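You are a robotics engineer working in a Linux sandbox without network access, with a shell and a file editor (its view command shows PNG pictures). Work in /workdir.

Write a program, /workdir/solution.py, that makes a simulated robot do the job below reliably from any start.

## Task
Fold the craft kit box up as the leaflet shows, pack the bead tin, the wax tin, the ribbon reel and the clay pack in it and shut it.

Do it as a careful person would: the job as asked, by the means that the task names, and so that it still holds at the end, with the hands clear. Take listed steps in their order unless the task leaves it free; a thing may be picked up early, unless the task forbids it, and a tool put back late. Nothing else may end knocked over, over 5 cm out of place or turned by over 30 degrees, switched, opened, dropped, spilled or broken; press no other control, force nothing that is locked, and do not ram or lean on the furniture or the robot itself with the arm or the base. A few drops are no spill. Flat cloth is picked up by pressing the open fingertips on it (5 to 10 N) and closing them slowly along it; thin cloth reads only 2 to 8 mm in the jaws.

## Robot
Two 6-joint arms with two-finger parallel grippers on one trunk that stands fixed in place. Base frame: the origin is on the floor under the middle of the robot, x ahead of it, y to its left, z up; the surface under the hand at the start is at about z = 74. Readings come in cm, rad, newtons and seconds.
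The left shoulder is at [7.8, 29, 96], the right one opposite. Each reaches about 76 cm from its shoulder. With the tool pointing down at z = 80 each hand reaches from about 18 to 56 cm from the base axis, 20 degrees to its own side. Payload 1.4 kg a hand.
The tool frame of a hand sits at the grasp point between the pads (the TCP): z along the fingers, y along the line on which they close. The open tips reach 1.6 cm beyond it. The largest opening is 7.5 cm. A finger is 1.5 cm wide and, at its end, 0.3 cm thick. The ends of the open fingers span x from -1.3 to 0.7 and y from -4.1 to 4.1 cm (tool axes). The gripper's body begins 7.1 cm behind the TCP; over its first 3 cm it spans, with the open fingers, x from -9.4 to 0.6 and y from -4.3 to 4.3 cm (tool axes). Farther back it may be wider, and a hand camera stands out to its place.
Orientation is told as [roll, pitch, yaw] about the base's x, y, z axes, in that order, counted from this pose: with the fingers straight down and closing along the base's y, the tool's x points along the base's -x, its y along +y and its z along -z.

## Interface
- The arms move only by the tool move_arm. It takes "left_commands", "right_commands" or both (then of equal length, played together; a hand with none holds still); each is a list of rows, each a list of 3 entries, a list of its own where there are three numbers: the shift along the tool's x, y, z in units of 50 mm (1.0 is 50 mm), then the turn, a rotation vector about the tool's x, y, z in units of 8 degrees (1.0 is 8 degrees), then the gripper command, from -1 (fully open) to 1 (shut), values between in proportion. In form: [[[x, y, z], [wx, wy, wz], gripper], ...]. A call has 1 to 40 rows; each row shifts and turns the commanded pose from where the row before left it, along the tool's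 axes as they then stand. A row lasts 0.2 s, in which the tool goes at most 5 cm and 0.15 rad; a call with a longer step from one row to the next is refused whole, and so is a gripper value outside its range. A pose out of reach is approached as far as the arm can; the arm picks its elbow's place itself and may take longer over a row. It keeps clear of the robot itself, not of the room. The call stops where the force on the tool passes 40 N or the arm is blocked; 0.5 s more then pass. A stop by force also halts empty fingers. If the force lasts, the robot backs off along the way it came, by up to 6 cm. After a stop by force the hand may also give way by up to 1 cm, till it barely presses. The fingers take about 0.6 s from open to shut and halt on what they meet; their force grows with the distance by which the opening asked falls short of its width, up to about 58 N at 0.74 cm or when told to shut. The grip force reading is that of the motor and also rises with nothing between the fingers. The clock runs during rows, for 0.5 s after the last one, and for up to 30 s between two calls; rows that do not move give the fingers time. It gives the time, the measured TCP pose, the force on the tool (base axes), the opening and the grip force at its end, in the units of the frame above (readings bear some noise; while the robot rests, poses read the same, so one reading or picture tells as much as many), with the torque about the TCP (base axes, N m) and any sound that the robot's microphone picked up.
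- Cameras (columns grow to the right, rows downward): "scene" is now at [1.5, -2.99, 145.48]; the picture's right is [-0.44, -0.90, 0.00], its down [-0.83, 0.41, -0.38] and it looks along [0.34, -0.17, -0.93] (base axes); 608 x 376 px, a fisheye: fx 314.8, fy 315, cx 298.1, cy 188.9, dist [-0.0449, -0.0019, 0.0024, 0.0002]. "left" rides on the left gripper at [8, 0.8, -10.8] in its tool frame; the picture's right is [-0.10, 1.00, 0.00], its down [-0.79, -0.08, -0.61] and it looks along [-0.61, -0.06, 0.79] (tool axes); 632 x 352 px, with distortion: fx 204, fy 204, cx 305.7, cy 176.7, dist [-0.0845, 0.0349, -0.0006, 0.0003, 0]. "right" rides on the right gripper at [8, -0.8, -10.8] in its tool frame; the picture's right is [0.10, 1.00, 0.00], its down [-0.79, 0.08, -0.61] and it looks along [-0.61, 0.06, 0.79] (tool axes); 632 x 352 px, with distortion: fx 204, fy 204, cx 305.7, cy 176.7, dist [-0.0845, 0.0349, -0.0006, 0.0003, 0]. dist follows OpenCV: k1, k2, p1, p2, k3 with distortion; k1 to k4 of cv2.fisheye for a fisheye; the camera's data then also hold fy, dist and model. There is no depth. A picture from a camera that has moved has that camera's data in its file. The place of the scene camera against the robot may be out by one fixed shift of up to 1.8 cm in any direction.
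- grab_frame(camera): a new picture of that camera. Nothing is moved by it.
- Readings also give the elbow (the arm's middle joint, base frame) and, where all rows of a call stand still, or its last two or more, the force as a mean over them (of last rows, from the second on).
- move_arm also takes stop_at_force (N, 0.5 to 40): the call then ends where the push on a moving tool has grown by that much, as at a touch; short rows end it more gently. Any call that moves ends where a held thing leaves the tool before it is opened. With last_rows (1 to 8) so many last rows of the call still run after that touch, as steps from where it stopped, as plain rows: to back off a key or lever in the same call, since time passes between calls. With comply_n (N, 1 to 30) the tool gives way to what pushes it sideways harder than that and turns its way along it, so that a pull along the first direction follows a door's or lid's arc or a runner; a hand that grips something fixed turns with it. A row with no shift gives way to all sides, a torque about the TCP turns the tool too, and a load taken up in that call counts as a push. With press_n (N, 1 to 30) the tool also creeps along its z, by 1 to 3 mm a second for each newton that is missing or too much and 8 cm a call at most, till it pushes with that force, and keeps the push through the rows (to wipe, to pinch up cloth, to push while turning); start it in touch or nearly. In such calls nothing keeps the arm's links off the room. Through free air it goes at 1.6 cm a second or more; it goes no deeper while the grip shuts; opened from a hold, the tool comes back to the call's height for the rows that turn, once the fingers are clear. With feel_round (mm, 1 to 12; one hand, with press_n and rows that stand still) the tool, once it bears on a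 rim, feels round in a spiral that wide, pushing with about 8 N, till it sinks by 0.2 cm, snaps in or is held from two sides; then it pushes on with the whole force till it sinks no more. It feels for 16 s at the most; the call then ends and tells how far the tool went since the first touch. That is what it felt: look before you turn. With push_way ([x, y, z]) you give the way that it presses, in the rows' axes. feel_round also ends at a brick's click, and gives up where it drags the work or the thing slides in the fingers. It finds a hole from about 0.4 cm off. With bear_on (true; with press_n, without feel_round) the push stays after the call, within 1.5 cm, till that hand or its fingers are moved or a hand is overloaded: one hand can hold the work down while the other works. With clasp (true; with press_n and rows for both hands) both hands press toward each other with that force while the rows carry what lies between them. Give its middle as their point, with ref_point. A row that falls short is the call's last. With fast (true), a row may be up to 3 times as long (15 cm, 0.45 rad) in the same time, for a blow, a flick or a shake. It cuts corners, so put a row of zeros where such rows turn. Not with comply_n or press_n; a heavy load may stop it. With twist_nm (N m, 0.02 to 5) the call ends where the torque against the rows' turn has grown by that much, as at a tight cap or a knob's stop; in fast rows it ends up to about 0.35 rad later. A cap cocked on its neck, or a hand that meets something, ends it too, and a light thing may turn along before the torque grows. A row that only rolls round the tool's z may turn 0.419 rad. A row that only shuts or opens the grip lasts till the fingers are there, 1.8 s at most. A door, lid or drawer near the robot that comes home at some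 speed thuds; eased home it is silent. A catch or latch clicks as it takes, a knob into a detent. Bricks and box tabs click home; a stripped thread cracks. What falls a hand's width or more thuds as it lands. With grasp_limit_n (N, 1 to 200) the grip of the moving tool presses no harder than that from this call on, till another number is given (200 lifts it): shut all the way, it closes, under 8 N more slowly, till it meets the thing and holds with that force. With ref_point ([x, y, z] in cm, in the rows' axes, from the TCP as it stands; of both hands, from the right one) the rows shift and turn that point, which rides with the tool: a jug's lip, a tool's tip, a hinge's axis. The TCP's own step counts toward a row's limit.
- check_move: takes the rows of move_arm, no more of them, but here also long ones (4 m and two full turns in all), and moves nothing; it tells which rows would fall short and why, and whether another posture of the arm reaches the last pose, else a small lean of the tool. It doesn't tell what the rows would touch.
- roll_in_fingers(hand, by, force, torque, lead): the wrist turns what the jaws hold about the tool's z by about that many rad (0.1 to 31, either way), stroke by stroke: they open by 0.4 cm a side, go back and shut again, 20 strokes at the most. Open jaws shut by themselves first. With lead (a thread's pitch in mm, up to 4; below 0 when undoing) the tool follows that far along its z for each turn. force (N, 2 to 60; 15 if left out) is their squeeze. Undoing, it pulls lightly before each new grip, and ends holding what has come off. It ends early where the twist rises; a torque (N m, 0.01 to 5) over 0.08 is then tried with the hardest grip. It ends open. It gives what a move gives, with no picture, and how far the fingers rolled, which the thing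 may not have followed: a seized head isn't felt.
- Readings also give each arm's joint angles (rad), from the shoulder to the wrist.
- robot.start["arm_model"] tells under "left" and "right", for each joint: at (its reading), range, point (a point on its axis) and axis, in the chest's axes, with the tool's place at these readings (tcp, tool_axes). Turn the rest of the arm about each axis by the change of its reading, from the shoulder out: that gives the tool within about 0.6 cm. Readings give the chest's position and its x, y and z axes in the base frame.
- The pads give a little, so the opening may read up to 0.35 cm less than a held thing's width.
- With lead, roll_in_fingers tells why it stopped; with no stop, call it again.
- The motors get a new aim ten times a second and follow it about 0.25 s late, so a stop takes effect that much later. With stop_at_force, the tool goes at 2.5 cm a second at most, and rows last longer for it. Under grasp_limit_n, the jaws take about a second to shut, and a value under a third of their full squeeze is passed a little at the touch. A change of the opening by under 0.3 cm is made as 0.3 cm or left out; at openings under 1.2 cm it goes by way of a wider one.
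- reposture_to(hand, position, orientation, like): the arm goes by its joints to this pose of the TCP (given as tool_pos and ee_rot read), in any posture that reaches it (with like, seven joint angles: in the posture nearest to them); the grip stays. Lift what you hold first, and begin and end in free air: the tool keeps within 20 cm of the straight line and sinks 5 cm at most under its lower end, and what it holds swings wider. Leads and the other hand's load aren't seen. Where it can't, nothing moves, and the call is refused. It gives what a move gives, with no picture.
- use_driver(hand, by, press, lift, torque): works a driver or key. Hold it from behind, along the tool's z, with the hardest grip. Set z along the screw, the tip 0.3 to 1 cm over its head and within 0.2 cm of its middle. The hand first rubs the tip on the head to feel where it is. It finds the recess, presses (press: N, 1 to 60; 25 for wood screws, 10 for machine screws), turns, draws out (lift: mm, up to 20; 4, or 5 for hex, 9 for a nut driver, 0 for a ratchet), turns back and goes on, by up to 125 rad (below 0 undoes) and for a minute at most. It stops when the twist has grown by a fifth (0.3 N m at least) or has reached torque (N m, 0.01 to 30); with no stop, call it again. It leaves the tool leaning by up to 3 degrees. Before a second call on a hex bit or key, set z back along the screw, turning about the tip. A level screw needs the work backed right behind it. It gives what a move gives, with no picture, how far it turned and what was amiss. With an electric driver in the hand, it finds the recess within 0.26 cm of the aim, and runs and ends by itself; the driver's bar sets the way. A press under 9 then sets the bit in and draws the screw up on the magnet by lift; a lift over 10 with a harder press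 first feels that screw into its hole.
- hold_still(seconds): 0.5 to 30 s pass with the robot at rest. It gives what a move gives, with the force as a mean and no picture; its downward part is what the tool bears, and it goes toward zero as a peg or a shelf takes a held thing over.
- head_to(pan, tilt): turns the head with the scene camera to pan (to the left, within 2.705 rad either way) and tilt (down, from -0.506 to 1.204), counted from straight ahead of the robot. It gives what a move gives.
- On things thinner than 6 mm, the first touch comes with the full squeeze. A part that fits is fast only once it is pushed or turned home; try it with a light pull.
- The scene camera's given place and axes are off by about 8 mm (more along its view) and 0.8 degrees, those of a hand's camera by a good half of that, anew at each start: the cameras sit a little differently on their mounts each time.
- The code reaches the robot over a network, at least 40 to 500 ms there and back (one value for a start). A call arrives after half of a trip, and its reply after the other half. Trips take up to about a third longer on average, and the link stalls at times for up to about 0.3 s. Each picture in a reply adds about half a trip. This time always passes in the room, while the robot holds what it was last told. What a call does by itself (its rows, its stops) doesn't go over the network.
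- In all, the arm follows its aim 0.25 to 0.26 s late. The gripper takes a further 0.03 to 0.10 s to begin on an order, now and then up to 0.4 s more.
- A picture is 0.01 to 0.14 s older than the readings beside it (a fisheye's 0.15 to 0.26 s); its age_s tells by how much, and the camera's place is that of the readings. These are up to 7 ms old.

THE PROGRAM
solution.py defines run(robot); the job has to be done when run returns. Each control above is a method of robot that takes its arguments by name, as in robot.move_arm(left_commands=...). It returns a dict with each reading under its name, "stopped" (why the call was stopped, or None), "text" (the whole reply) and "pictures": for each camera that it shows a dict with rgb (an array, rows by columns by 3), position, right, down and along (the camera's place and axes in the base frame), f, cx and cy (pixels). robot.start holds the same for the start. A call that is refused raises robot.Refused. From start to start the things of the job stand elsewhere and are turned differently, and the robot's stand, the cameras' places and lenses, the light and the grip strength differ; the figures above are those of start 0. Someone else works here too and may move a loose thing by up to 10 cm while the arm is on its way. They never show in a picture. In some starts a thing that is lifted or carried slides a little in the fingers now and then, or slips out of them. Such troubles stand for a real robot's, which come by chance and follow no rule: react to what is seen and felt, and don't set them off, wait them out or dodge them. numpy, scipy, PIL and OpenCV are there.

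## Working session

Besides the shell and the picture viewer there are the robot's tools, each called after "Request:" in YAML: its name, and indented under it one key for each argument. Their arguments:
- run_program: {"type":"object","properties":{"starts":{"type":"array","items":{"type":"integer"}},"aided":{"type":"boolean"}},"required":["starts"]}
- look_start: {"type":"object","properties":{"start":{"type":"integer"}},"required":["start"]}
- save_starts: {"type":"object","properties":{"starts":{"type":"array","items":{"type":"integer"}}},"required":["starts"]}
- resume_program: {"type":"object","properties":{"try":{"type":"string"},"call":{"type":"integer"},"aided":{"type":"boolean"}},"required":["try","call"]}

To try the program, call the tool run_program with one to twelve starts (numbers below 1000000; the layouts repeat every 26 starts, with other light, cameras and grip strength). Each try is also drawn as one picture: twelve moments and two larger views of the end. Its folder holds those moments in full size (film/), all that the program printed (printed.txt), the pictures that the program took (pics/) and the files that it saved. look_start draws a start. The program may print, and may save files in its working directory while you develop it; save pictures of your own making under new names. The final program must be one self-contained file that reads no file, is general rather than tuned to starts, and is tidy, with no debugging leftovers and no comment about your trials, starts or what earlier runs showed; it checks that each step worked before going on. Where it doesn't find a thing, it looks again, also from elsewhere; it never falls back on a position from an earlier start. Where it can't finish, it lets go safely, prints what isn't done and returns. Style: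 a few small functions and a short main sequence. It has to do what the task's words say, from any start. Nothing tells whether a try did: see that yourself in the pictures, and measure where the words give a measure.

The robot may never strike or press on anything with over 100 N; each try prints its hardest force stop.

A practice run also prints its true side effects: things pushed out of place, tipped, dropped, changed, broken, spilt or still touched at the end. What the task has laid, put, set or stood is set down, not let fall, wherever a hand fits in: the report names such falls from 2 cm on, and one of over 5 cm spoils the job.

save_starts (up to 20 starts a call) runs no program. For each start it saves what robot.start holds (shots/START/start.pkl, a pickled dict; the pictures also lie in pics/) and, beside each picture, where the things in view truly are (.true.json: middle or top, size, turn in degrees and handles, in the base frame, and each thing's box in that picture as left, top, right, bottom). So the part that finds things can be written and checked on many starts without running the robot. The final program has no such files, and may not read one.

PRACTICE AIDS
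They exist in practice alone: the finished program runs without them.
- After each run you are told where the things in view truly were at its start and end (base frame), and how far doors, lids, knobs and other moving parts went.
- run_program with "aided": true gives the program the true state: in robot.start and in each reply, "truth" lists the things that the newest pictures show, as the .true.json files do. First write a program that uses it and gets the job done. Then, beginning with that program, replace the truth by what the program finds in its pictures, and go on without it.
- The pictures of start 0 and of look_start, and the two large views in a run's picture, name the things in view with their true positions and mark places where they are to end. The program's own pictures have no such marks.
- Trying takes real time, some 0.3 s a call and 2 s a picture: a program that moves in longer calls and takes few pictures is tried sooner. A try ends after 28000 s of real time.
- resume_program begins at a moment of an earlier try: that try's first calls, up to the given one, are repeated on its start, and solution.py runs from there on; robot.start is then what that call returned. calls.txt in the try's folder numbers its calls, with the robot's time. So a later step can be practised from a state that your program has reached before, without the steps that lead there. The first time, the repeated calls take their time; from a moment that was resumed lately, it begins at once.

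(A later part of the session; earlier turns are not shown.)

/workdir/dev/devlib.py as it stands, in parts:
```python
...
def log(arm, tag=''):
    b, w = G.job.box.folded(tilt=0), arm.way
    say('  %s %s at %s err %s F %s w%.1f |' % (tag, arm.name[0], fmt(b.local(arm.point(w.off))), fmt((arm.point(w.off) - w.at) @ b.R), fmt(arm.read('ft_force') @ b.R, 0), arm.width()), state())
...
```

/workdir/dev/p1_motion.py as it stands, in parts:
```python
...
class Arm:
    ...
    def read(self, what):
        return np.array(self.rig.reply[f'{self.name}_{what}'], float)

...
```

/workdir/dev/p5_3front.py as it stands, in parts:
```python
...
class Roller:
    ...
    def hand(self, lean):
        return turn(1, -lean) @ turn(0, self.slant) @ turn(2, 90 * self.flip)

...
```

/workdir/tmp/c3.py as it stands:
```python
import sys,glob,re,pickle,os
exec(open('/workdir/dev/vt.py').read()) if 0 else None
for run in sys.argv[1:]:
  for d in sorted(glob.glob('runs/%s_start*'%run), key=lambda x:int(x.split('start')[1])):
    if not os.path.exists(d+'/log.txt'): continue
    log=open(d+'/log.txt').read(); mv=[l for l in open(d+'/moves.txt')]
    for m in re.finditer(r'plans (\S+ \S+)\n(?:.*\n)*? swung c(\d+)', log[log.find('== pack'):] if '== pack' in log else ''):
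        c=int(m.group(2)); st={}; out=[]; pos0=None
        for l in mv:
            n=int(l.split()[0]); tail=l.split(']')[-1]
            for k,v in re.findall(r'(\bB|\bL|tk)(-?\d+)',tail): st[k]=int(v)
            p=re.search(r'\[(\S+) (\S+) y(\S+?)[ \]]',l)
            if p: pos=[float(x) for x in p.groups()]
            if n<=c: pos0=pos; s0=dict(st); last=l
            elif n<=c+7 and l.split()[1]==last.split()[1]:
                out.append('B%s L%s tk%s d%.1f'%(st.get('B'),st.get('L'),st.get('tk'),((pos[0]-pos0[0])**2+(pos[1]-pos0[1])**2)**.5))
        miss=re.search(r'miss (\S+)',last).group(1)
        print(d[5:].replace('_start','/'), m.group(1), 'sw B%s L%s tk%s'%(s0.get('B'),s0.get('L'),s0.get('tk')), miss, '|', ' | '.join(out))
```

View /workdir/tmp/a.png

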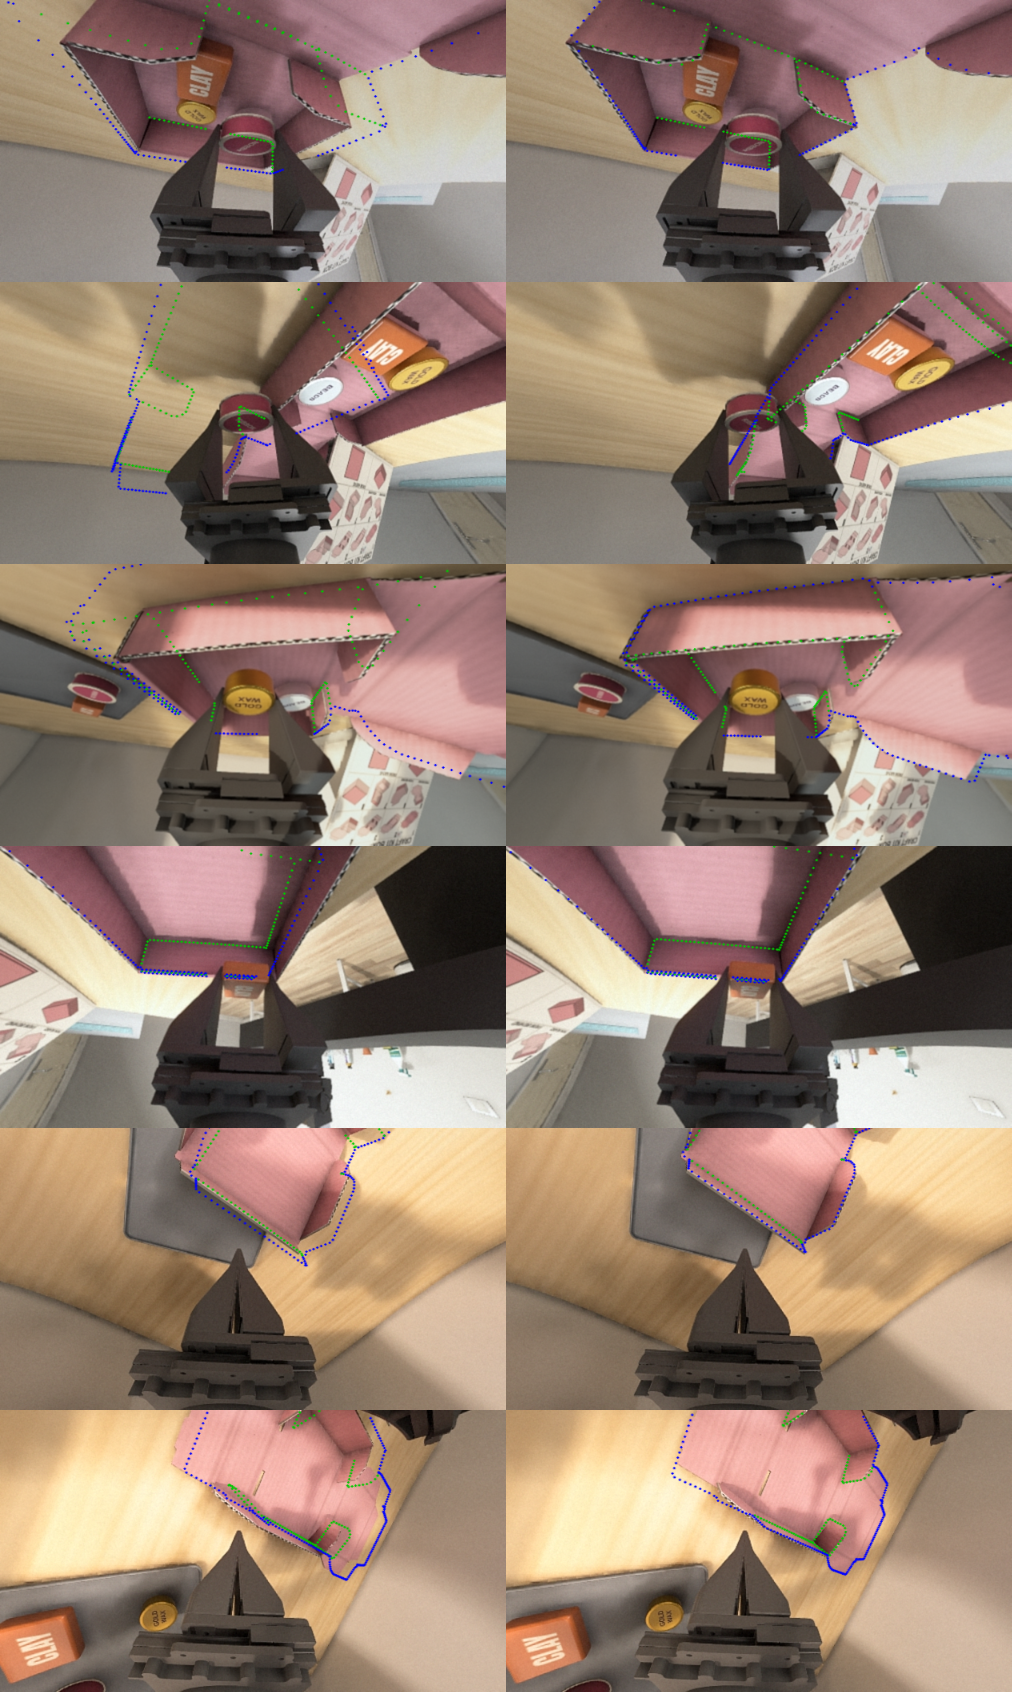

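```bash
cd /workdir; for d in runs/064_*; do echo "## $d $(grep -c catch $d/log.txt) catches, $(grep -c sweep $d/log.txt) sweeps, $(grep -c ' press ' $d/log.txt) presses, $(grep -c blame $d/log.txt) blames; $(grep '== shut' $d/log.txt)"; case $d in *29|*33) continue;; esac; grep -E "HALTED|STOP|APART|TEXT|False" $d/log.txt | grep -v "click\|Click" | cut -c1-150 | head -14; done; python3 tmp/c3.py 064
```

```text
## runs/064_start17 13 catches, 4 sweeps, 4 presses, 5 blames; == shut c616 t1511 real 1665
   STOP 288 stopped in row 5 (right hand): the held thing left the tool; the commanded pose is now the measured one
   HALTED c294 a hand has strayed
   STOP 414 stopped in row 22 (left hand): the held thing left the tool; the commanded pose is now the measured one
   HALTED c414 stopped in row 22 (l
## runs/064_start20 11 catches, 5 sweeps, 4 presses, 5 blames; == shut c566 t1254 real 1408
   STOP 103 stopped in row 11 (right hand): the force on the tool passed its limit at 40 N (the readings are from after the stop); t
   HALTED c103 stopped in row 11 (r
   STOP 174 stopped in row 11 (left hand): the force on the tool passed its limit at 46 N (the readings are from after the stop); th
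   HALTED c174 stopped in row 11 (l
## runs/064_start23 11 catches, 7 sweeps, 6 presses, 11 blames; == shut c675 t1532 real 1802
   STOP 95 stopped in row 22 (left hand): the held thing left the tool; the commanded pose is now the measured one
   HALTED c95 stopped in row 22 (l
   STOP 359 stopped in row 5 (right hand): the held thing left the tool; the commanded pose is now the measured one
   HALTED c365 a hand has strayed
   STOP 666 stopped in row 10 (right hand): the force on the tool passed its limit at 40 N (the readings are from after the stop); t
   HALTED c666 stopped in row 10 (r
## runs/064_start28 9 catches, 4 sweeps, 4 presses, 9 blames; == shut c608 t1294 real 1466
   STOP 30 stopped in row 22 (left hand): the held thing left the tool; the commanded pose is now the measured one
   HALTED c30 stopped in row 22 (l
   STOP 31 stopped (left hand): the held thing left the tool; the commanded pose is now the measured one
   STOP 90 stopped in row 4 (left hand): the held thing left the tool; the commanded pose is now the measured one
   HALTED c90 stopped in row 4 (le
   STOP 109 stopped in row 11 (left hand): the force on the tool passed its limit at 40 N (the readings are from after the stop); th
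   HALTED c109 stopped in row 11 (l
   HALTED c291 the inner wall has n
   STOP 384 stopped in row 22 (left hand): the held thing left the tool; the commanded pose is now the measured one
   HALTED c384 stopped in row 22 (l
   STOP 385 stopped (left hand): the held thing left the tool; the commanded pose is now the measured one
   close False -2.2,-3.4 90
## runs/064_start29 6 catches, 9 sweeps, 4 presses, 10 blames; 
## runs/064_start31 13 catches, 4 sweeps, 5 presses, 9 blames; == shut c588 t1283 real 1486
   STOP 64 stopped in row 11 (left hand): the force on the tool passed its limit at 40 N (the readings are from after the stop); th
   HALTED c64 stopped in row 11 (l
   STOP 298 stopped in row 5 (right hand): the held thing left the tool; the commanded pose is now the measured one
   HALTED c304 a hand has strayed
   sighted 463 right clay pack 3 False 44.3,-12.1,70.0 true 44.9,-11.9,75.3 y68
 pick c463 clay pack r0 (10, 3.8) False w7.5
   sighted 467 right clay pack 3 False 44.3,-11.9,70.0 true 44.9,-11.9,75.3 y68
 pick c467 clay pack r0 (10, 3.8) False w7.5
   sighted 471 right clay pack 3 False 44.3,-11.9,70.0 true 44.9,-11.9,75.3 y68
   sighted 507 right bead tin 3 False 49.5,-24.5,0.0 true 50.1,-24.5,75.3 y68
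 pick c507 bead tin r0 (10, 4.8) False w7.5
   sighted 511 right bead tin 3 False 49.5,-24.5,0.0 true 50.1,-24.5,75.3 y68
 pick c511 bead tin r0 (10, 4.8) False w7.5
   sighted 515 right bead tin 3 False 49.5,-24.5,0.0 true 50.1,-24.5,75.3 y68
## runs/064_start32 14 catches, 4 sweeps, 4 presses, 5 blames; == shut c561 t1296 real 1444
   STOP 277 stopped in row 2 (right hand): the held thing left the tool; the commanded pose is now the measured one
   HALTED c283 a hand has strayed
## runs/064_start33 15 catches, 4 sweeps, 4 presses, 7 blames; 
## runs/064_start34 12 catches, 4 sweeps, 4 presses, 4 blames; == shut c503 t1148 real 1321
   HALTED c241 a hand has strayed
   STOP 366 stopped in row 2 (left hand): the held thing left the tool; the commanded pose is now the measured one
   HALTED c366 stopped in row 2 (le
## runs/064_start36 12 catches, 4 sweeps, 4 presses, 6 blames; == shut c609 t1267 real 1514
   look 60 r False -0.7,-0.8,-0.2,0.0 {'F': '16/35', 'T': '62/2', 'I': '39/0'}
   HALTED c295 the front has not co
   STOP 344 stopped in row 5 (right hand): the held thing left the tool; the commanded pose is now the measured one
   HALTED c350 a hand has strayed
   STOP 460 stopped in row 6 (left hand): the arm was blocked; the commanded pose is now the measured one
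   HALTED c460 stopped in row 6 (le
   STOP 461 stopped (left hand): the held thing left the tool; the commanded pose is now the measured one
   close False -2.2,-3.4 90
## runs/064_start38 16 catches, 4 sweeps, 5 presses, 7 blames; == shut c702 t1639 real 1842
   STOP 339 stopped in row 1 (left hand): the held thing left the tool; the commanded pose is now the measured one
   STOP 340 stopped in row 5 (left hand): the held thing left the tool; the commanded pose is now the measured one
   HALTED c346 a hand has strayed
   STOP 437 stopped in row 11 (left hand): the force on the tool passed its limit at 40 N (the readings are from after the stop); th
   HALTED c437 stopped in row 11 (l
   STOP 463 stopped in row 12 (left hand): the force on the tool passed its limit at 40 N (the readings are from after the stop); th
   HALTED c463 stopped in row 12 (l
 pick c634 ribbon reel l3 (20, 4.6) False w3.0
   look 137 l False 3.4,-10.6,-16.0,0.0 {'RS': '82/90'}
   look 139 l False 0.9,15.2,-95.4,0.0 {'RS': '82/90'}
## runs/064_start45 10 catches, 5 sweeps, 4 presses, 12 blames; == shut c614 t1308 real 1551
   TEXT 136 right hand out of reach, approached as far as the arm can: row 8 (row 8: the arm would meet the other arm; short by 0.3 cm and 0.0 rad)
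   HALTED c136 a pose is out of rea
   TEXT 139 right hand out of reach, approached as far as the arm can: row 1 (row 1: the arm would meet the other arm; short by 1.1 cm and 0.0 rad)
   look 28 l False -0.5,-1.2,0.3,0.0 {}
   HALTED c192 a hand has strayed
   look 74 r False 0.4,-0.2,0.0,0.0 {'I': '48/61'}
   look 78 r False -0.0,-0.3,0.5,0.0 {}
   STOP 395 stopped in row 22 (left hand): the held thing left the tool; the commanded pose is now the measured one
   HALTED c395 stopped in row 22 (l
   STOP 396 stopped (left hand): the held thing left the tool; the commanded pose is now the measured one
   STOP 465 stopped in row 2 (left hand): the held thing left the tool; the commanded pose is now the measured one
   HALTED c465 stopped in row 2 (le
   STOP 477 stopped in row 2 (left hand): the held thing left the tool; the commanded pose is now the measured one
   HALTED c477 stopped in row 2 (le
064/17 l0:(1,0) r2:(60,0,0,24) sw B90 L58 tk57 -0.5,0.4,-0.7 | B90 L55 tk109 d0.6 | B87 L87 tk107 d1.6 | B87 L87 tk107 d1.6
064/20 r4:(-1,20) l0:(-60,0,0,12) sw B90 L59 tk60 -0.5,-0.3,-0.8 | B90 L55 tk115 d0.3 | B90 L84 tk110 d0.4 | B87 L88 tk108 d0.4
064/23 l0:(1,0) r1:(60,0,15,12) sw B91 L52 tk50 -0.1,-0.1,0.0 | B91 L54 tk110 d0.9 | B91 L83 tk107 d1.2 | B87 L90 tk100 d1.2
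064/28 l0:(1,0) r0:(60,0,0,12) sw B90 L57 tk60 0.0,0.1,-0.1 | B90 L65 tk115 d0.1 | B90 L83 tk108 d0.1 | B87 L88 tk105 d0.1
064/31 r0:(-1,0) l2:(-30,0,0,24) sw B90 L57 tk58 -0.4,-0.2,-0.1 | B90 L66 tk118 d0.1 | B90 L80 tk108 d0.9 | B90 L80 tk108 d0.9
064/32 r0:(-1,0) l4:(-90,0,0,24) sw B90 L54 tk55 -0.2,-0.3,-0.2 | B90 L54 tk108 d0.4 | B87 L88 tk105 d0.4 | B87 L88 tk105 d0.4
064/34 r2:(-1,-10) l0:(-60,0,15,12) sw B90 L58 tk61 0.1,0.0,-0.2 | B90 L58 tk116 d0.8 | B90 L83 tk109 d1.1 | B87 L88 tk107 d1.1
064/36 l0:(1,0) r2:(30,0,15,24) sw B90 L60 tk38 -0.3,0.5,-0.6 | B90 L58 tk103 d0.1 | B87 L86 tk106 d1.4 | B87 L86 tk106 d1.4
064/38 l3:(1,10) r2:(30,0,15,24) sw B90 L60 tk58 0.4,0.6,-0.4 | B90 L55 tk104 d0.0 | B87 L87 tk106 d1.1 | B87 L87 tk106 d1.0
064/45 r4:(-1,-20) l0:(-60,0,0,12) sw B90 L56 tk33 -0.1,-0.5,-0.1 | B90 L60 tk84 d0.1 | B90 L64 tk91 d0.1 | B90 L67 tk109 d0.0
```

```bash
cd /workdir; cat dev/p5_3front.py dev/p5_4back.py; sed -n '/^class Arm/,$p' dev/p1_motion.py
```

```text
# ---------------------------------------------------------------- the front: wall, top and inner wall

TILT = 18
CHAIN = 'front', 'top', 'inner'
# The box's tilt, the three creases, where the finger bears on the inner wall, the share of the hand's lean, its opening, its push and lift.
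RAISE = [(18, -3, 5, 4, 17.7, 1, 0, 1.5, 1), (18, 12, 5, 4, 17.7, 1, 0, 1.5, 1.2), (18, 28, 5, 4, 17.7, 1, 0, 1.5, 1),
         (14, 44, 5, 4, 17.7, 1, 0, 1.5, 0.5), (9, 58, 5, 4, 17.7, 1, 0, 1.5, 0), (0, 75, 8, 5, 16.2, 1, 0, 2, 0)]
ROLL = [(0, 91, 10, 8, 16.4, 1, 0, 3, 0), (0, 91, 30, 8, 16.4, 1, 3, 4, 0), (0, 91, 50, 8, 16.4, 1, 6, 4, 0), (0, 91, 70, 8, 16.4, 1, 6.5, 4, 0),
        (0, 91, 88, 8, 16.4, 0.8, 6, 4, 0), (0, 91, 92, 28, 16.4, 0.5, 4.4, 5, 0), (0, 91, 92, 50, 16.3, 0.3, 3.4, 5, 0)]
# The creases as they may come to rest.
SPRUNG = [dict(zip(CHAIN, angles)) for angles in ((0, 0, 0), (25, 5, 5), (50, 10, 3), (52, 45, 2), (18, 50, 30), (52, 57, 36), (90, 80, 100))]


class Roller:
    """Jaws across the front: one finger lifts the three panels by their edge and rolls them over the ears.

    If they are curled from an earlier try, the other finger lifts the front wall."""

    def __init__(self, box, flip, v, slant, lean):
        self.box, self.flip, self.v, self.slant, self.lean = box, flip, v, slant, lean
        self.now = np.array([box.angles[panel] for panel in CHAIN])
        self.curled = self.now[1:].sum() > 68

    def hand(self, lean):
        return turn(1, -lean) @ turn(0, self.slant) @ turn(2, 90 * self.flip)

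    def bearing(self, tilt, front, top, inner, r, share, width, push, lift):
        angles = np.maximum((front, top, inner), self.now - 4)
        shape = self.box.folded(tilt, **dict(zip(CHAIN, angles)))
        off = vec(-0.6, -0.8 * self.flip, -0.5) if r > 17 else finger(width, -self.flip)
        return shape.way(shape.on('inner', -r, self.v, -CARD / 2), self.hand(share * self.lean + tilt), width,
                         shape.frame('inner')[0] @ vec(lift, 0, push), off)

    def propping(self, front, r, lean, width, push):
        shape = self.box.folded(front=front)
        return shape.way(shape.on('front', -r, self.v, -CARD / 2), self.hand(lean), width, (push, 0, 0), finger(width, self.flip))

    def raising(self):
        """The box's tilts and the hand's ways while the front comes up."""
        front = self.now[0]
        if self.curled:
            steps = (-0.3, 0), (0.3, 2), (0.7, 3), (1, 4)
            tilts, ways = [0] * 4, [self.propping(max(front + (91 - front) * t, 10), 11.3, 48, OPEN, push) for t, push in steps]
        else:
            rows = RAISE if front < 25 else [(0, a, 0, 0, *RAISE[4][4:]) for a in np.linspace(front, max(front, 62), 3)] + RAISE[5:]
            tilts, ways = [row[0] for row in rows], [self.bearing(*row) for row in rows]
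        back, under = (2.5, 0) if self.curled else (4.2, 2)
        lead = [ways[0]._replace(at=ways[0].at + self.box.R @ vec(-u, 0, z), force=np.zeros(3)) for u, z in ((back, 6), (back, -under), (0.5, -under))]
        return tilts, lead + ways

    def rolling(self):
        ways = [self.bearing(*row) for row in ROLL]
        return [self.propping(91, 11.3, 45, 5.2, 4), self.propping(91, 10.2, 26, 4.7, 4)] + ways[-2:] if self.curled else ways

    def astride(self, lean, width, z=1.8, push=0):
        return self.box.way(vec(-7.8 + width / 2, self.v, z), self.hand(lean), width, (0, 0, -push))


def rollers(box):
    options = []
    for flip, v, slant, lean in product((1, -1), (0, -3, 3), range(-30, 41, 10), (30, 20)):
        roller = Roller(box, flip, v, slant, lean)
        ways = roller.raising()[1] + roller.rolling() + [roller.astride(-4, 1)]
        options.append((abs(v) + (30 - lean) / 2 + abs(slant - 15 * flip) / 5, ways, (flip, v, slant, lean)))
    return Moves(options)


def raise_front(job, holder, worker, roller):
    """One hand tips the box's front up, so that the other gets under the edge, and then holds the box down."""
    grip, (tilts, ways) = holder.way._replace(force=np.zeros(3)), roller.raising()
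    held = [carried(grip, roller.box, roller.box.folded(tilt)) for tilt in tilts]
    holder.go(grip, held[0])
    worker.go(*ways[:3])
    job.rig.play({holder: held, worker: ways[3:]}, step=0.7)
    holder.go(grip._replace(force=-18 * Z))
    job.sight.expect(guesses=[dict(front=88 if roller.curled else 70, top=roller.now[1] + 6), {}], place=0.7, front=8, top=5, inner=5)
    job.look(worker, holder)
    if job.box.angles['front'] < 40:
        raise Halted('the front has not come up')
    roller.box = roller.box.moved(job.box.x, job.box.y, job.box.yaw)


def roll_over(arm, roller):
    extra = np.zeros(3)
    for way in roller.rolling():
        with suppress(Slipped):
            arm.go(way._replace(force=way.force + 0.7 * extra), grasp_limit_n=20)
            arm.insist()
            extra = arm.way.force - way.force


def lock(arm, roller):
    """Squeezes the double wall and rocks it, till the tabs ride over the floor into their slots."""
    for _ in range(3):
        with suppress(Slipped):
            arm.go(roller.astride(6, min(arm.way.width, 3.4), 1.2), roller.astride(6, 2.2, 1.2), still=2, grasp_limit_n=200)
            break
    if arm.width() > 3:
        raise Halted('the inner wall has not come down')
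    for lean in (12, 15, 18):
        arm.go(roller.astride(6, 1.8)._replace(width=0), still=2, grasp_limit_n=200)
        arm.go(roller.astride(lean, 1.5)._replace(width=0), step=0.5)
        arm.go(roller.astride(-4, 1.1, push=4)._replace(width=0), step=0.5)
        if arm.width() < 1.05:
            break


def right_side_wall(job, s, arm):
    """Pinches a side upright, where the crease's friction then keeps it, so that its ears stand level."""
    plan = wall_grips(job.box.moved(), [s], (-3, 0, 3), (-4,)).best([arm], [job.box], job.room)
    if plan.cost < 100:
        job.take(plan)
        job.let_go(arm)


def roll_front(job):
    if job.box.angles['front'] < 25:
        fold_ears(job)
    shape = job.box.moved()
    passed = [shape.folded(front=91, top=top, inner=8) for top in (10, 30, 50, 70)]
    hold, roll = job.arrange(rollers(shape), helper=wall_grips(shape, SIDES, (2, 3.5, 5), (0,), 18, [(0, [TILT])], passed))
    right_side_wall(job, -hold.notes[0], roll.arm)
    job.take(hold)
    job.approach(roll, alone=False)
    roller = Roller(job.box, *roll.notes)
    try:
        raise_front(job, hold.arm, roll.arm, roller)
        roll_over(roll.arm, roller)
        lock(roll.arm, roller)
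    finally:
        job.sight.expect(guesses=SPRUNG, place=1, front=8, top=10, inner=10)
    job.let_go(roll.arm)
    job.let_go(hold.arm)


def presses(u):
    """Shut fingers press down at the height of the walls."""
    return Moves([(abs(v) / 2 + abs(pitch) / 4 + abs(askew) / 8,
                   [Box(0, 0, 0).way(vec(u, v, z), pose(pitch, yaw=flip, heading=askew), 0, (0, 0, -push))
                    for z, push in ((10, 0), (6.5, 0), (5.1, 18), (6, 0), (10, 0))], None)
                  for v, pitch, flip, askew in product((0, -4, 4), (-15, 0, 15), (0, 180), range(-45, 46, 15))])


def press(job, plan, **expected):
    ways = job.approach(plan)
    job.sight.expect(place=0.4, **expected)
    plan.arm.go(*ways[:3], still=3)
    plan.arm.go(*ways[3:], step=2)


def seat_tabs(job):
    """Presses on the top of the double wall, so that the tabs click home."""
    job.overfolds['top'] += 1
    press(job, *job.arrange(presses(-7.1)), guesses=SPRUNG[-2:], front=3, top=5, inner=5)


def fold_front(job):
    up = lambda: job.box.angles['front'] > 80
    job.complete('the front wall is not locked', lambda: up() and (job.rig.clicks > 1 or job.overfolds['top'] > 2),
                 lambda: seat_tabs(job) if up() else roll_front(job), 8)


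# ---------------------------------------------------------------- the back

def tip(job, courses, outcomes):
    """Pinches a side and tips the box about the crease of its back wall, while the lid stays on the table."""
    grips = wall_grips(job.box.moved(), SIDES, (-3, 0, 3), (0,), courses=courses, pitches=np.arange(-45, 61, 7.5))
    plan, = job.arrange(grips, shapes=[job.box.folded(0)])
    job.take(plan)
    box, grip = job.box, plan.arm.way
    job.sight.expect(guesses=outcomes, place=1.2, tilt=6, back=6)
    plan.arm.go(*(carried(grip, box, box.folded(tilt))._replace(force=-3 * Z) for tilt in plan.notes[2]))
    job.let_go(plan.arm)


def crease_back(job):
    """The back is folded to a right angle, or nearly so where the hand has no room for that."""
    courses = [(2 * (88 - top), (10, 20, 30, 45, 60, top - 8, top, 60, top - 48)) for top in (88, 80, 72)]
    outcomes = [dict(tilt=0, back=0), dict(tilt=0, back=28), dict(tilt=32, back=0)]
    job.complete('the back wall is not creased', lambda: job.box.tilt + job.box.angles['back'] > 15, lambda: tip(job, courses, outcomes), 4)


def set_down(job):
    job.complete('the box is not on its base', lambda: job.box.tilt < 8, lambda: tip(job, [(0, (20, 10, 0))], job.box.rests()[::-1]), 4)
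class Arm:
    """Turns wanted poses into rows, making up for the softness, the friction and the errors of the joints."""

    def __init__(self, rig, name):
        self.rig, self.name, self.side = rig, name, 1 if name == 'left' else -1
        self.offsets, self.shift, self.failures = np.zeros(6), np.zeros(3), []
        self.home = Way(vec(29, 28 * self.side, TABLE + 24), DOWN, TIP, OPEN, np.zeros(3))
        self.adopt(self.width())

    def read(self, what):
        return np.array(self.rig.reply[f'{self.name}_{what}'], float)

    def width(self):
        return float(self.read('gripper_width'))

    def reading(self):
        return self.read('tool_pos'), Rotation.from_euler('xyz', self.read('ee_rot')).as_matrix() @ DOWN

    def joints(self):
        return inverse(self.side, *self.reading()) + self.offsets

    def pose(self):
        p, R = forward(self.side, self.joints())[:2]
        return p + self.shift, R

    def point(self, off=TIP):
        p, R = self.pose()
        return p + R @ off

    def miss(self):
        return self.way.at - self.point(self.way.off)

    def balls(self):
        """The arm's balls where it is and where it is aimed."""
        return arm_balls(self.side, np.array([self.joints(), inverse(self.side, *self.aim) + self.offsets]), self.width()) + self.shift

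    def solve(self, way):
        return inverse(self.side, way.at - self.shift - way.R @ way.off, way.R)

    def path(self, ways, step=0.1):
        """Joint angles that lead from the first of these ways through the others."""
        q = np.clip([self.solve(way) for way in ways], LOW + 0.02, HIGH - 0.02)
        return np.vstack([np.linspace(a, b, int(np.abs(b - a).max() / step) + 2)[1:] for a, b in zip(q, q[1:])])

    def ways(self, q, like):
        return [like._replace(at=p + self.shift + R @ like.off, R=R) for p, R in zip(*forward(self.side, q)[:2])]

    def distrust(self, q):
        """The cost of runs of joint angles that come near to postures in which work has failed."""
        return sum(10 * np.exp(-np.sum((q - failure)[..., 1:] ** 2, -1) / 0.06).max(-1) for failure in self.failures)

    def adopt(self, width):
        """Takes the pose that the arm has for the one that is wanted."""
        self.aim, self.q, self.play = self.reading(), self.joints(), np.zeros(6)
        self.way = Way(self.point(), self.pose()[1], TIP, width, np.zeros(3))

    def anchor(self):
        """Makes the commanded pose a known one again."""
        before = self.aim, self.q, self.play, self.way
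        self.adopt(self.way.width)
        try:
            self.rig.call('reposture_to', hand=self.name, position=self.read('tool_pos').tolist(), orientation=self.read('ee_rot').tolist())
        except self.rig.robot.Refused:
            self.aim, self.q, self.play, self.way = before

    def here(self, goal):
        """The present way, told for the same point of the tool as the goal."""
        return self.way._replace(at=self.way.at + self.way.R @ (goal.off - self.way.off), off=goal.off)

    def rows(self, goal, step, n=1):
        rows = []
        for way in between(self.here(goal), goal, step, n):
            q, aim = loaded(self.side, way.at - self.shift, way.R, way.off, way.force)
            aim = q + (aim - q) * LEAD / max(LEAD, np.linalg.norm(np.diff(forward(self.side, np.array([q, aim]))[0], axis=0)))
            self.play = np.clip(self.play + (q - self.q) / 0.008, -1, 1)
            self.q, self.way = q, way
            rows += self.reach(*forward(self.side, np.clip(aim + PLAY * self.play - self.offsets, LOW, HIGH))[:2], way.width)
        return rows

    def reach(self, p, R, width):
        p0, R0 = self.aim
        spin = Rotation.from_matrix(R0.T @ R).as_rotvec()
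        n = int(max(np.linalg.norm(p - p0) / 4.9, np.linalg.norm(spin) / 0.147)) + 1
        self.aim = p, R
        return [[((R0 @ Rotation.from_rotvec(spin * i / n).as_matrix()).T @ (p - p0) / n / 5).tolist(),
                 (spin / n / np.radians(8)).tolist(), float(np.clip(1 - 2 * width / OPEN, -1, 1))] for i in range(n)]

    def go(self, *ways, **options):
        self.rig.play({self: ways}, **options)

    def insist(self, most=12):
        """Pushes harder till the tool is at its place."""
        _, _, points, axes = forward(self.side, self.q)
        J = np.cross(axes, (self.way.at - points) / 100)
        for _ in range(3):
            if np.linalg.norm(self.miss()) > 0.5:
                force = self.way.force + np.linalg.solve(100 * J.T @ (J / STIFFNESS[:, None]) + 0.1 * np.eye(3), self.miss())
                self.go(self.way._replace(force=force * min(1, most / np.linalg.norm(force))))

    def descend(self, goal):
        """Goes down to a way, making up for what the hand is off sideways a little above it."""
        start = self.here(goal).at
        self.go(goal._replace(at=goal.at + (start - goal.at) * 2.6 / (start - goal.at)[2], force=np.zeros(3)), step=1.3)
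        self.go(goal._replace(at=goal.at + self.miss() * (1, 1, 0)))

    def grip(self, width, limit=200, still=1):
        self.go(self.way._replace(width=width), step=9, still=still, grasp_limit_n=limit)


class Rig:
    def __init__(self, robot):
        self.robot, self.reply, self.clicks = robot, robot.start, 0
        self.arms = self.left, self.right = Arm(self, 'left'), Arm(self, 'right')

    def call(self, control, **arguments):
        self.reply = getattr(self.robot, control)(**arguments)
        self.clicks += self.reply['text'].lower().count('click')
        return self.reply

    def other(self, arm):
        return self.right if arm is self.left else self.left

    def play(self, moves, step=1.0, still=0, **options):
        """Plays the arms' lists of ways side by side, way for way."""
        rows = {arm: [] for arm in moves}
        rest = lambda part, n: [[[0, 0, 0], [0, 0, 0], part[-1][2]]] * n
        for ways in zip(*moves.values()):
            n = max(len(between(arm.here(way), way, step)) for arm, way in zip(moves, ways))
            for arm, way in zip(moves, ways):
                rows[arm] += arm.rows(way, step, n)
            length = max(map(len, rows.values()))
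            for part in rows.values():
                part += rest(part, length - len(part))
        for i in range(0, length + still, 40):
            commands = {arm.name + '_commands': (part + rest(part, still))[i:i + 40] for arm, part in rows.items()}
            reply = self.call('move_arm', **commands, **options)
            if reply['stopped'] or 'out of reach' in reply['text']:
                for arm in moves:
                    arm.adopt(arm.way.width)
                why = reply['stopped'] or 'a pose is out of reach'
                raise Slipped(why) if 'left the tool' in why else Halted(why)
        if any(np.linalg.norm(arm.miss()) > 4.2 for arm in moves):
            raise Halted('a hand has strayed')

    def picture(self, camera):
        return self.robot.grab_frame(camera=camera)['pictures'][camera]
```

```bash
cd /workdir; show(){ echo "## $1"; awk -v a=$2 -v b=$3 '$1>=a && $1<=b' runs/064_start$1/moves.txt | cut -d' ' -f1,2,4,6- | cut -c1-170; }; show 17 284 297; show 32 274 286; for s in 17 32; do sed -n '/== ears/,/== front/p' runs/064_start$s/log.txt | cut -c1-170; done
```

```text
## 17
284 r 1 at 47.2,-2.0,76.4 miss -1.2,-0.5,-1.0 lead -2.1,-1.9,-2.2 7 deg want -2,-2,-4 F -1,1,3 w4.5/4.4 g0 [51.1 3.1 y31] T82 I61
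285 r 1 at 47.4,-1.9,76.5 miss -1.0,-0.4,-0.9 lead -1.2,-1.5,-1.6 5 deg want -1,-2,-3 F -0,-0,4 w4.5/4.4 g1 [51.1 3.1 y31] 
286 r 1 at 47.7,-1.7,76.7 miss -0.7,-0.3,-0.7 lead -0.6,-1.2,-1.2 3 deg want -0,-1,-2 F -0,1,3 w4.5/4.4 g1 [51.1 3.1 y31] I56
287 r 2 at 47.4,-2.0,76.7 miss -0.3,-0.1,0.2 lead -2.1,-1.8,-2.2 7 deg want -2,-2,-1 F 0,0,2 w3.4/3.4 g1 [51.1 3.1 y31] T79 I61
288 r 5 at 45.7,-2.9,76.1 miss -0.4,-0.1,0.9 lead 0.6,0.2,-0.3 2 deg want 0,0,0 F -1,-0,3 w2.1/2.2 g3 [51.1 3.1 y31] T80 I80
289 r 5 at 45.8,-2.9,76.0 miss -0.3,-0.1,0.8 lead 0.6,0.2,-1.5 1 deg want 0,0,0 F -2,-1,5 w2.1/2.2 g4 [51.1 3.1 y31] 
290 r 3 at 45.5,-3.1,76.1 miss -0.4,-0.2,0.3 lead 0.3,0.0,0.3 1 deg want 0,0,0 F 1,2,2 w1.1/0.0 g50 [51.2 3.2 y31] F90 T70 I104
291 r 3 at 45.1,-3.5,76.1 miss -0.7,-0.5,0.3 lead 0.8,0.4,0.3 4 deg want 0,0,0 F 4,5,3 w1.1/0.0 g48 [51.1 2.8 y29 t4] T68 I110 B-5
292 r 8 at 45.8,-2.9,76.0 miss 0.2,0.2,0.2 lead -0.9,-0.8,-2.1 4 deg want 0,0,-4 F -5,-2,4 w0.9/0.0 g40 [51.6 3.6 y32] T73 I107 B0
293 r 9 at 46.8,-4.7,81.2 miss -0.2,0.0,-0.2 lead 0.6,-0.1,1.6 2 deg want 0,0,0 F 2,-0,0 w3.0/3.0 g0 [51.4 2.7 y31] F53 T45 I62 lfe85 RS81 rfe85
294 l 11 at 50.2,10.7,87.0 miss 3.6,-0.6,4.8 lead -2.9,0.2,-3.6 10 deg want 0,0,0 F 1,0,-0 w3.0/3.0 g0 [52.8 1.8 y31] F51 LS77
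297 l 2 at 50.2,10.7,87.0 miss -0.0,0.0,-0.0 lead 0.0,-0.0,0.0 0 deg want 0,0,0 F 0,-0,-0 w7.5/7.5 g0 [52.8 1.8 y31] 
## 32
274 r 1 at 37.4,3.0,77.9 miss 0.0,0.1,0.6 lead -1.1,-3.6,-3.7 10 deg want 2,-2,-7 F -2,1,10 w4.5/4.4 g7 [36.9 6.8 y105] 
275 r 1 at 37.4,3.0,77.9 miss -0.0,0.1,0.5 lead -1.2,-3.8,-4.0 10 deg want 2,-1,-9 F -3,1,12 w4.5/4.4 g5 [36.9 6.8 y105] I22
276 r 1 at 37.4,3.0,77.7 miss 0.0,0.0,0.4 lead -1.2,-3.9,-4.2 11 deg want 2,-1,-10 F -2,0,11 w4.5/4.4 g4 [36.9 6.8 y105] I25 lfe102
277 r 2 at 37.9,1.6,75.9 miss 0.3,-0.5,-0.6 lead -1.0,-3.4,-2.4 9 deg want 2,-3,-7 F -1,1,3 w3.4/3.4 g1 [37.0 6.8 y106] F88 T89 I63 LS89 lfe90
278 r 5 at 38.3,0.1,75.6 miss 0.2,-0.2,0.4 lead -0.5,-0.4,-0.8 1 deg want 0,0,0 F -0,1,4 w2.1/2.2 g2 [37.0 6.8 y106] I72
279 r 3 at 38.3,-0.0,75.7 miss 0.2,-0.1,-0.1 lead -0.5,-0.6,0.4 1 deg want 0,0,0 F 2,1,0 w1.7/0.0 g46 [37.0 6.8 y105] T83 I83
280 r 3 at 38.3,-0.5,75.7 miss 0.1,-0.5,-0.1 lead -0.0,0.4,0.6 3 deg want 0,0,0 F 2,5,2 w1.3/0.0 g52 [36.8 6.5 y105] T72 I102
281 r 8 at 38.1,-0.3,75.5 miss -0.2,-0.0,-0.3 lead -0.9,-0.7,-1.4 4 deg want 0,0,-4 F 0,-3,4 w0.9/0.0 g53 [36.9 6.9 y105] F90 T74 I106
282 r 9 at 36.0,-0.8,80.9 miss -0.1,-0.5,-0.5 lead -0.1,0.2,1.1 1 deg want 0,0,0 F 0,0,-1 w3.0/3.0 g0 [36.9 6.9 y105] I104
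283 l 11 at 46.5,13.6,87.0 miss 3.2,-1.2,5.4 lead -3.5,1.3,-4.6 13 deg want 0,0,0 F 1,-1,0 w3.0/3.0 g0 [38.4 5.9 y105 t3] B-2
286 l 2 at 46.4,13.6,87.0 miss -0.1,-0.0,-0.0 lead 0.1,0.0,0.0 0 deg want 0,0,0 F -0,0,0 w7.5/7.5 g0 [38.4 5.9 y105 t3] 
== ears c247 t593 real 650
   slide l0 37,-0,38 49,3,28 49,3,28
   plans l3:(1,87,[18]) r4:(1,-3,20,30)
 raised c274 #62 50.3,3.2,30.5 65,8,4 [51.1 3.1 y31] F66 T6 I5 LS89 lfe88 lw2 RS80
   STOP 288 stopped in row 5 (right hand): the held thing left the tool; the commanded pose is now the measured one
   blame r 0.6,0.2,2.6,-0.3,1.3,-1.4
   HALTED c294 a hand has strayed
   look 63 s True -0.9,-0.0,-0.3,0.0 {'T': '55/44', 'I': '37/61', 'LS': '90/76'}
 lock c303 t719 #63 [52.8 1.8 y31] F51 T44 I61 LS77 lfe84
   look 64 l True -1.0,0.1,-0.1,0.0 {'I': '42/61', 'LS': '89/76'}
   look 65 ls True -0.8,0.1,-0.1,0.0 {'T': '53/44', 'I': '46/60'}
   slide l2 52,2,31 46,12,-59 46,12,-58
   plans r4:(-1,87,[18]) l8:(1,3,20,30)
   look 66 l True -0.9,0.1,0.1,0.0 {'T': '50/44', 'I': '50/60'}
   look 67 r True -0.9,-0.0,-1.0,0.0 {'T': '50/44', 'I': '52/60'}
   look 68 l True -1.2,-0.1,0.7,0.0 {'T': '50/44', 'I': '52/60'}
   look 69 lrs True -1.1,0.0,0.4,0.0 {'T': '51/39', 'I': '48/56', 'lfe': '86/101'}
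 raised c328 #69 46.4,11.6,-57.6 81,52,49 [47.5 11.6 y-58] F82 T40 I56 LS80 lfe101 RS91 rfe89
   look 70 lrs True -0.7,0.1,-0.7,0.0 {'I': '96/106'}
 lock c350 t816 #70 [47.1 11.7 y-56] F90 T72 I107 LS88 lfe90 RS88
   look 71 l True -0.9,-0.0,-0.4,0.0 {'I': '97/106'}
   TEXT 354 heard: click, click
 seat_tabs c357 t837 #72 [47.1 11.7 y-56] T83 I96
== front c357 t837 real 979
== ears c246 t566 real 633
   plans l5:(-1,87,[18]) r2:(-1,0,-20,30)
   look 60 rls True -0.5,-0.1,-0.0,0.0 {'F': '65/72', 'I': '-1/5'}
 raised c265 #60 36.4,6.8,105.0 66,4,-1 [36.9 6.9 y105] F73 T6 I5 L2 LS77 RS88 rfe88
   STOP 277 stopped in row 2 (right hand): the held thing left the tool; the commanded pose is now the measured one
   blame r 0.2,0.6,2.0,0.2,1.1,0.1
   HALTED c283 a hand has strayed
   look 61 s True -0.0,-0.1,0.7,-3.0 {'LS': '81/88'}
 lock c292 t656 #61 [38.4 5.9 y105 t3] F90 T75 I104 B-2 LS88 lfe90 rfe90
   look 62 r True 0.1,0.0,0.5,-3.0 {'T': '81/75', 'LS': '81/88'}
   TEXT 295 heard: click, click
   look 63 rs True -0.0,-0.3,0.3,0.0 {'T': '77/90', 'I': '98/88', 'LS': '81/89'}
 seat_tabs c298 t670 #63 [37.7 7.4 y102] T90 I89 B0
== front c298 t670 real 770
```

```bash
cd /workdir; cat > tmp/s1.py <<'E'
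import glob,re
import numpy as np
for d in sorted(glob.glob('runs/06[34]_*')):
    M=[l.split() for l in open(d+'/moves.txt')]
    calls=open(d+'/calls.txt').read().split('\n')
    for l in open(d+'/log.txt'):
        m=re.match(r'\s+(STOP|TEXT) (\d+) (.*?(left|right) hand.{0,40})',l)
        if not m: continue
        n=int(m[2]); o='r' if m[4]=='left' else 'l'
        before=[x for x in M if x[1]==o and int(x[0])<=n][-1:]; after=[x for x in M if x[1]==o and int(x[0])>n]
        if not before or not after or int(before[0][0])==n: continue
        anch=[c for c in calls if 'reposture' in c and c.split()[0].rstrip(':.').isdigit() and n<int(c.split()[0].rstrip(':.'))<int(after[0][0]) and ('left' if o=='l' else 'right') in c]
        if anch: continue
        kind='slip' if 'held' in l else 'force' if 'force on' in l else 'block' if 'blocked' in l else 'reach'
        print(d[5:],n,kind,o,'lead before',before[0][10],'miss',before[0][8],'| after',[x[8] for x in after if x[14]=='0,0,0'][:3])
E
sed -n 28,34p runs/064_start28/calls.txt | cut -c1-200; python3 tmp/s1.py | cut -c1-170 | head -50
```

```text
28 35.5 s move_arm
29 41.8 s move_arm
30 48.0 s move_arm
31 48.8 s reposture_to
32 50.0 s move_arm
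33 51.7 s move_arm
34 54.4 s move_arm
063_start0 16 slip r lead before -0.6,-0.4,-0.0 miss -0.2,0.0,0.1 | after ['0.5,0.9,0.5', '0.6,0.5,0.2', '1.0,0.8,0.3']
063_start0 299 slip l lead before -4.0,1.5,-2.5 miss 0.4,0.0,-0.5 | after ['3.0,-0.9,2.8', '-0.2,0.2,-0.1', '-0.0,0.1,-0.2']
063_start1 322 block r lead before -0.4,0.1,0.2 miss -0.4,-0.2,-0.1 | after ['0.4,-0.3,-0.4', '0.0,-0.4,-0.6', '0.4,-0.5,-0.3']
063_start1 323 slip r lead before -0.4,0.1,0.2 miss -0.4,-0.2,-0.1 | after ['0.4,-0.3,-0.4', '0.0,-0.4,-0.6', '0.4,-0.5,-0.3']
063_start1 368 slip r lead before -0.6,0.2,0.2 miss -0.3,-0.3,-0.1 | after ['0.7,-0.5,-0.8', '0.6,-1.2,-0.3', '0.4,-1.1,-0.7']
063_start1 369 slip r lead before -0.6,0.2,0.2 miss -0.3,-0.3,-0.1 | after ['0.7,-0.5,-0.8', '0.6,-1.2,-0.3', '0.4,-1.1,-0.7']
063_start11 321 slip r lead before -0.1,-0.2,-0.0 miss 0.1,0.0,0.0 | after ['-0.6,0.2,-0.3', '-0.9,0.1,-0.3', '-0.8,0.1,-0.3']
063_start11 396 slip r lead before -0.1,-0.2,-0.0 miss 0.1,0.0,0.0 | after ['-0.6,0.2,-0.3', '-0.9,0.1,-0.3', '-0.8,0.1,-0.3']
063_start14 24 block r lead before -0.6,-0.2,-0.1 miss -0.2,0.0,0.3 | after ['0.3,0.4,-0.1', '0.3,-0.2,-0.5', '0.5,-0.2,-0.4']
063_start14 35 block r lead before -0.6,-0.2,-0.1 miss -0.2,0.0,0.3 | after ['0.3,0.4,-0.1', '0.3,-0.2,-0.5', '0.5,-0.2,-0.4']
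063_start14 101 slip r lead before -0.8,-0.2,-0.1 miss -0.0,-0.0,0.2 | after ['0.5,0.3,-0.2', '0.7,0.4,-0.2', '-0.3,-0.5,-1.0']
063_start14 102 slip r lead before -0.8,-0.2,-0.1 miss -0.0,-0.0,0.2 | after ['0.5,0.3,-0.2', '0.7,0.4,-0.2', '-0.3,-0.5,-1.0']
063_start14 111 force r lead before -0.8,-0.2,-0.1 miss -0.0,-0.0,0.2 | after ['0.5,0.3,-0.2', '0.7,0.4,-0.2', '-0.3,-0.5,-1.0']
063_start14 515 slip l lead before -0.1,0.0,0.6 miss 0.1,0.2,0.2 | after ['-0.4,-0.0,-0.9', '-0.9,0.2,0.3', '-1.0,0.3,1.6']
063_start14 531 force r lead before -0.5,-0.2,0.1 miss -0.3,-0.1,-0.0 | after ['-0.5,0.1,-0.6', '0.2,0.1,-0.5', '-0.1,0.3,-0.1']
063_start17 97 force r lead before -0.2,0.1,0.0 miss -0.2,-0.1,0.1 | after ['0.0,0.4,0.1', '0.0,0.1,0.1', '0.3,-0.0,0.2']
063_start17 138 slip r lead before -0.2,0.1,0.0 miss -0.2,-0.1,0.1 | after ['0.0,0.4,0.1', '0.0,0.1,0.1', '0.3,-0.0,0.2']
063_start17 495 slip l lead before 0.1,-0.1,0.6 miss -0.1,-0.0,0.2 | after ['-0.3,-0.0,-0.9', '-0.3,0.1,0.1', '0.1,-0.1,0.7']
063_start17 556 slip l lead before 0.1,-0.1,0.6 miss -0.1,-0.0,0.2 | after ['-0.3,-0.0,-0.9', '-0.3,0.1,0.1', '0.1,-0.1,0.7']
063_start18 67 slip r lead before 0.6,0.4,0.2 miss 0.2,0.1,-0.4 | after ['-0.1,-0.1,-0.4', '-0.2,-0.4,-0.8', '-0.4,-0.2,0.2']
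063_start19 88 slip r lead before 0.1,0.3,-0.6 miss -0.1,0.0,0.1 | after ['-0.7,0.3,0.1', '-0.1,0.2,0.3', '-0.5,-0.0,-0.5']
063_start19 158 force r lead before -2.9,-3.0,-6.3 miss -0.5,0.3,-0.1 | after ['0.1,-0.0,0.1', '0.3,0.1,-0.5', '-0.3,-0.3,0.1']
063_start19 290 reach r lead before -0.2,0.6,1.7 miss 0.3,-0.4,-0.4 | after ['-0.1,-0.2,-0.0', '-0.0,-0.4,-0.5', '-2.1,35.8,-11.6']
063_start19 297 reach r lead before 0.1,0.6,1.8 miss -0.0,-0.4,-0.5 | after ['-2.1,35.8,-11.6', '-0.1,0.0,-0.1', '-0.0,-0.4,-0.1']
063_start19 298 reach l lead before -4.5,3.2,0.0 miss 3.7,-3.1,0.1 | after ['0.1,-0.0,-0.0', '-0.3,-0.1,0.0', '-0.5,-0.1,0.2']
063_start19 341 slip l lead before -2.4,2.5,-2.0 miss 0.1,0.8,-0.5 | after ['0.0,0.0,0.0', '0.6,-0.1,0.4', '-0.3,0.1,0.2']
063_start20 24 slip l lead before -0.5,-0.1,0.1 miss -0.3,0.2,0.1 | after ['0.1,-0.1,-0.2', '-0.3,0.3,-0.4', '0.2,0.2,-0.5']
063_start20 25 slip l lead before -0.5,-0.1,0.1 miss -0.3,0.2,0.1 | after ['0.1,-0.1,-0.2', '-0.3,0.3,-0.4', '0.2,0.2,-0.5']
063_start20 382 block r lead before -0.0,-0.0,0.8 miss -0.1,0.1,0.1 | after ['-0.1,0.3,-1.4', '-0.8,0.1,-1.7', '-0.5,0.3,-1.3']
063_start23 76 slip r lead before -0.5,-0.6,0.2 miss -0.3,0.2,-0.1 | after ['0.7,0.5,0.2', '0.6,0.6,0.1', '0.8,0.3,0.2']
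063_start24 15 slip r lead before 0.0,0.4,0.1 miss 0.0,-0.0,-0.1 | after ['-0.2,-0.2,-0.1', '-0.1,-0.1,-0.0', '-0.3,-0.1,-0.5']
063_start24 481 slip r lead before -0.4,-0.2,0.0 miss -0.4,-0.0,0.1 | after ['0.1,0.2,-0.3', '-0.4,-0.2,-0.9', '0.1,0.1,-0.4']
063_start24 529 slip r lead before -0.4,-0.2,0.0 miss -0.4,-0.0,0.1 | after ['0.1,0.2,-0.3', '-0.4,-0.2,-0.9', '0.1,0.1,-0.4']
063_start24 530 slip r lead before -0.4,-0.2,0.0 miss -0.4,-0.0,0.1 | after ['0.1,0.2,-0.3', '-0.4,-0.2,-0.9', '0.1,0.1,-0.4']
063_start24 574 slip r lead before -0.4,-0.2,0.0 miss -0.4,-0.0,0.1 | after ['0.1,0.2,-0.3', '-0.4,-0.2,-0.9', '0.1,0.1,-0.4']
063_start25 439 slip r lead before -0.2,-0.4,-0.0 miss 0.2,0.2,0.0 | after ['0.1,0.0,-0.2', '0.0,-0.2,-0.7', '0.3,0.0,-0.7']
063_start25 440 slip r lead before -0.2,-0.4,-0.0 miss 0.2,0.2,0.0 | after ['0.1,0.0,-0.2', '0.0,-0.2,-0.7', '0.3,0.0,-0.7']
063_start25 476 slip r lead before -0.2,-0.4,-0.0 miss 0.2,0.2,0.0 | after ['0.1,0.0,-0.2', '0.0,-0.2,-0.7', '0.3,0.0,-0.7']
063_start4 36 force r lead before -0.5,-0.3,0.2 miss -0.3,-0.1,-0.0 | after ['0.3,0.5,-0.2', '0.7,0.2,-0.1', '0.5,-0.0,-0.8']
063_start4 380 slip r lead before -0.7,-0.2,0.3 miss -0.1,-0.0,-0.2 | after ['0.1,0.1,-0.4', '0.3,-0.1,-1.0', '0.6,0.1,-0.7']
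064_start17 288 slip l lead before -4.9,1.2,-4.6 miss 0.7,0.4,-0.2 | after ['3.6,-0.6,4.8', '-0.0,0.0,-0.0', '-0.0,0.0,-0.0']
064_start17 414 slip r lead before -0.5,-0.5,0.1 miss -0.3,0.3,0.0 | after ['-0.3,0.4,-0.6', '-0.6,0.5,-0.4', '-0.4,0.5,-0.3']
064_start20 103 force l lead before 0.0,0.2,0.6 miss -0.1,0.2,0.2 | after ['-0.6,0.1,-0.8', '0.1,-0.5,-0.2', '0.3,-0.2,-0.1']
064_start20 174 force r lead before -3.2,-2.5,-4.4 miss -0.4,-0.2,-0.7 | after ['0.0,-0.0,0.0', '0.2,0.0,-0.3', '-0.3,0.3,0.1']
064_start23 95 slip r lead before -0.5,-0.3,0.0 miss -0.3,-0.2,0.1 | after ['0.4,0.4,0.1', '0.8,0.6,0.4', '0.7,0.1,-0.2']
064_start23 359 slip l lead before -5.1,1.3,-4.2 miss 0.4,-0.2,-0.3 | after ['4.1,-0.8,5.2', '-0.1,0.1,-0.1', '-0.1,0.1,-0.1']
064_start23 666 force l lead before 0.0,-0.1,0.4 miss -0.5,0.1,0.0 | after ['-0.0,-0.0,0.0', '0.3,-0.0,0.4', '-0.0,0.0,0.2']
064_start28 30 slip r lead before 0.2,0.2,0.2 miss -0.3,-0.1,-0.2 | after ['-1.0,0.0,-0.1', '-0.7,0.4,-0.1', '-0.5,0.6,-0.0']
064_start28 31 slip r lead before 0.2,0.2,0.2 miss -0.3,-0.1,-0.2 | after ['-1.0,0.0,-0.1', '-0.7,0.4,-0.1', '-0.5,0.6,-0.0']
064_start28 90 slip r lead before -0.4,-0.2,0.2 miss -0.4,-0.2,-0.1 | after ['-0.5,0.0,-0.7', '0.1,0.4,-0.4', '0.1,0.4,0.1']
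```

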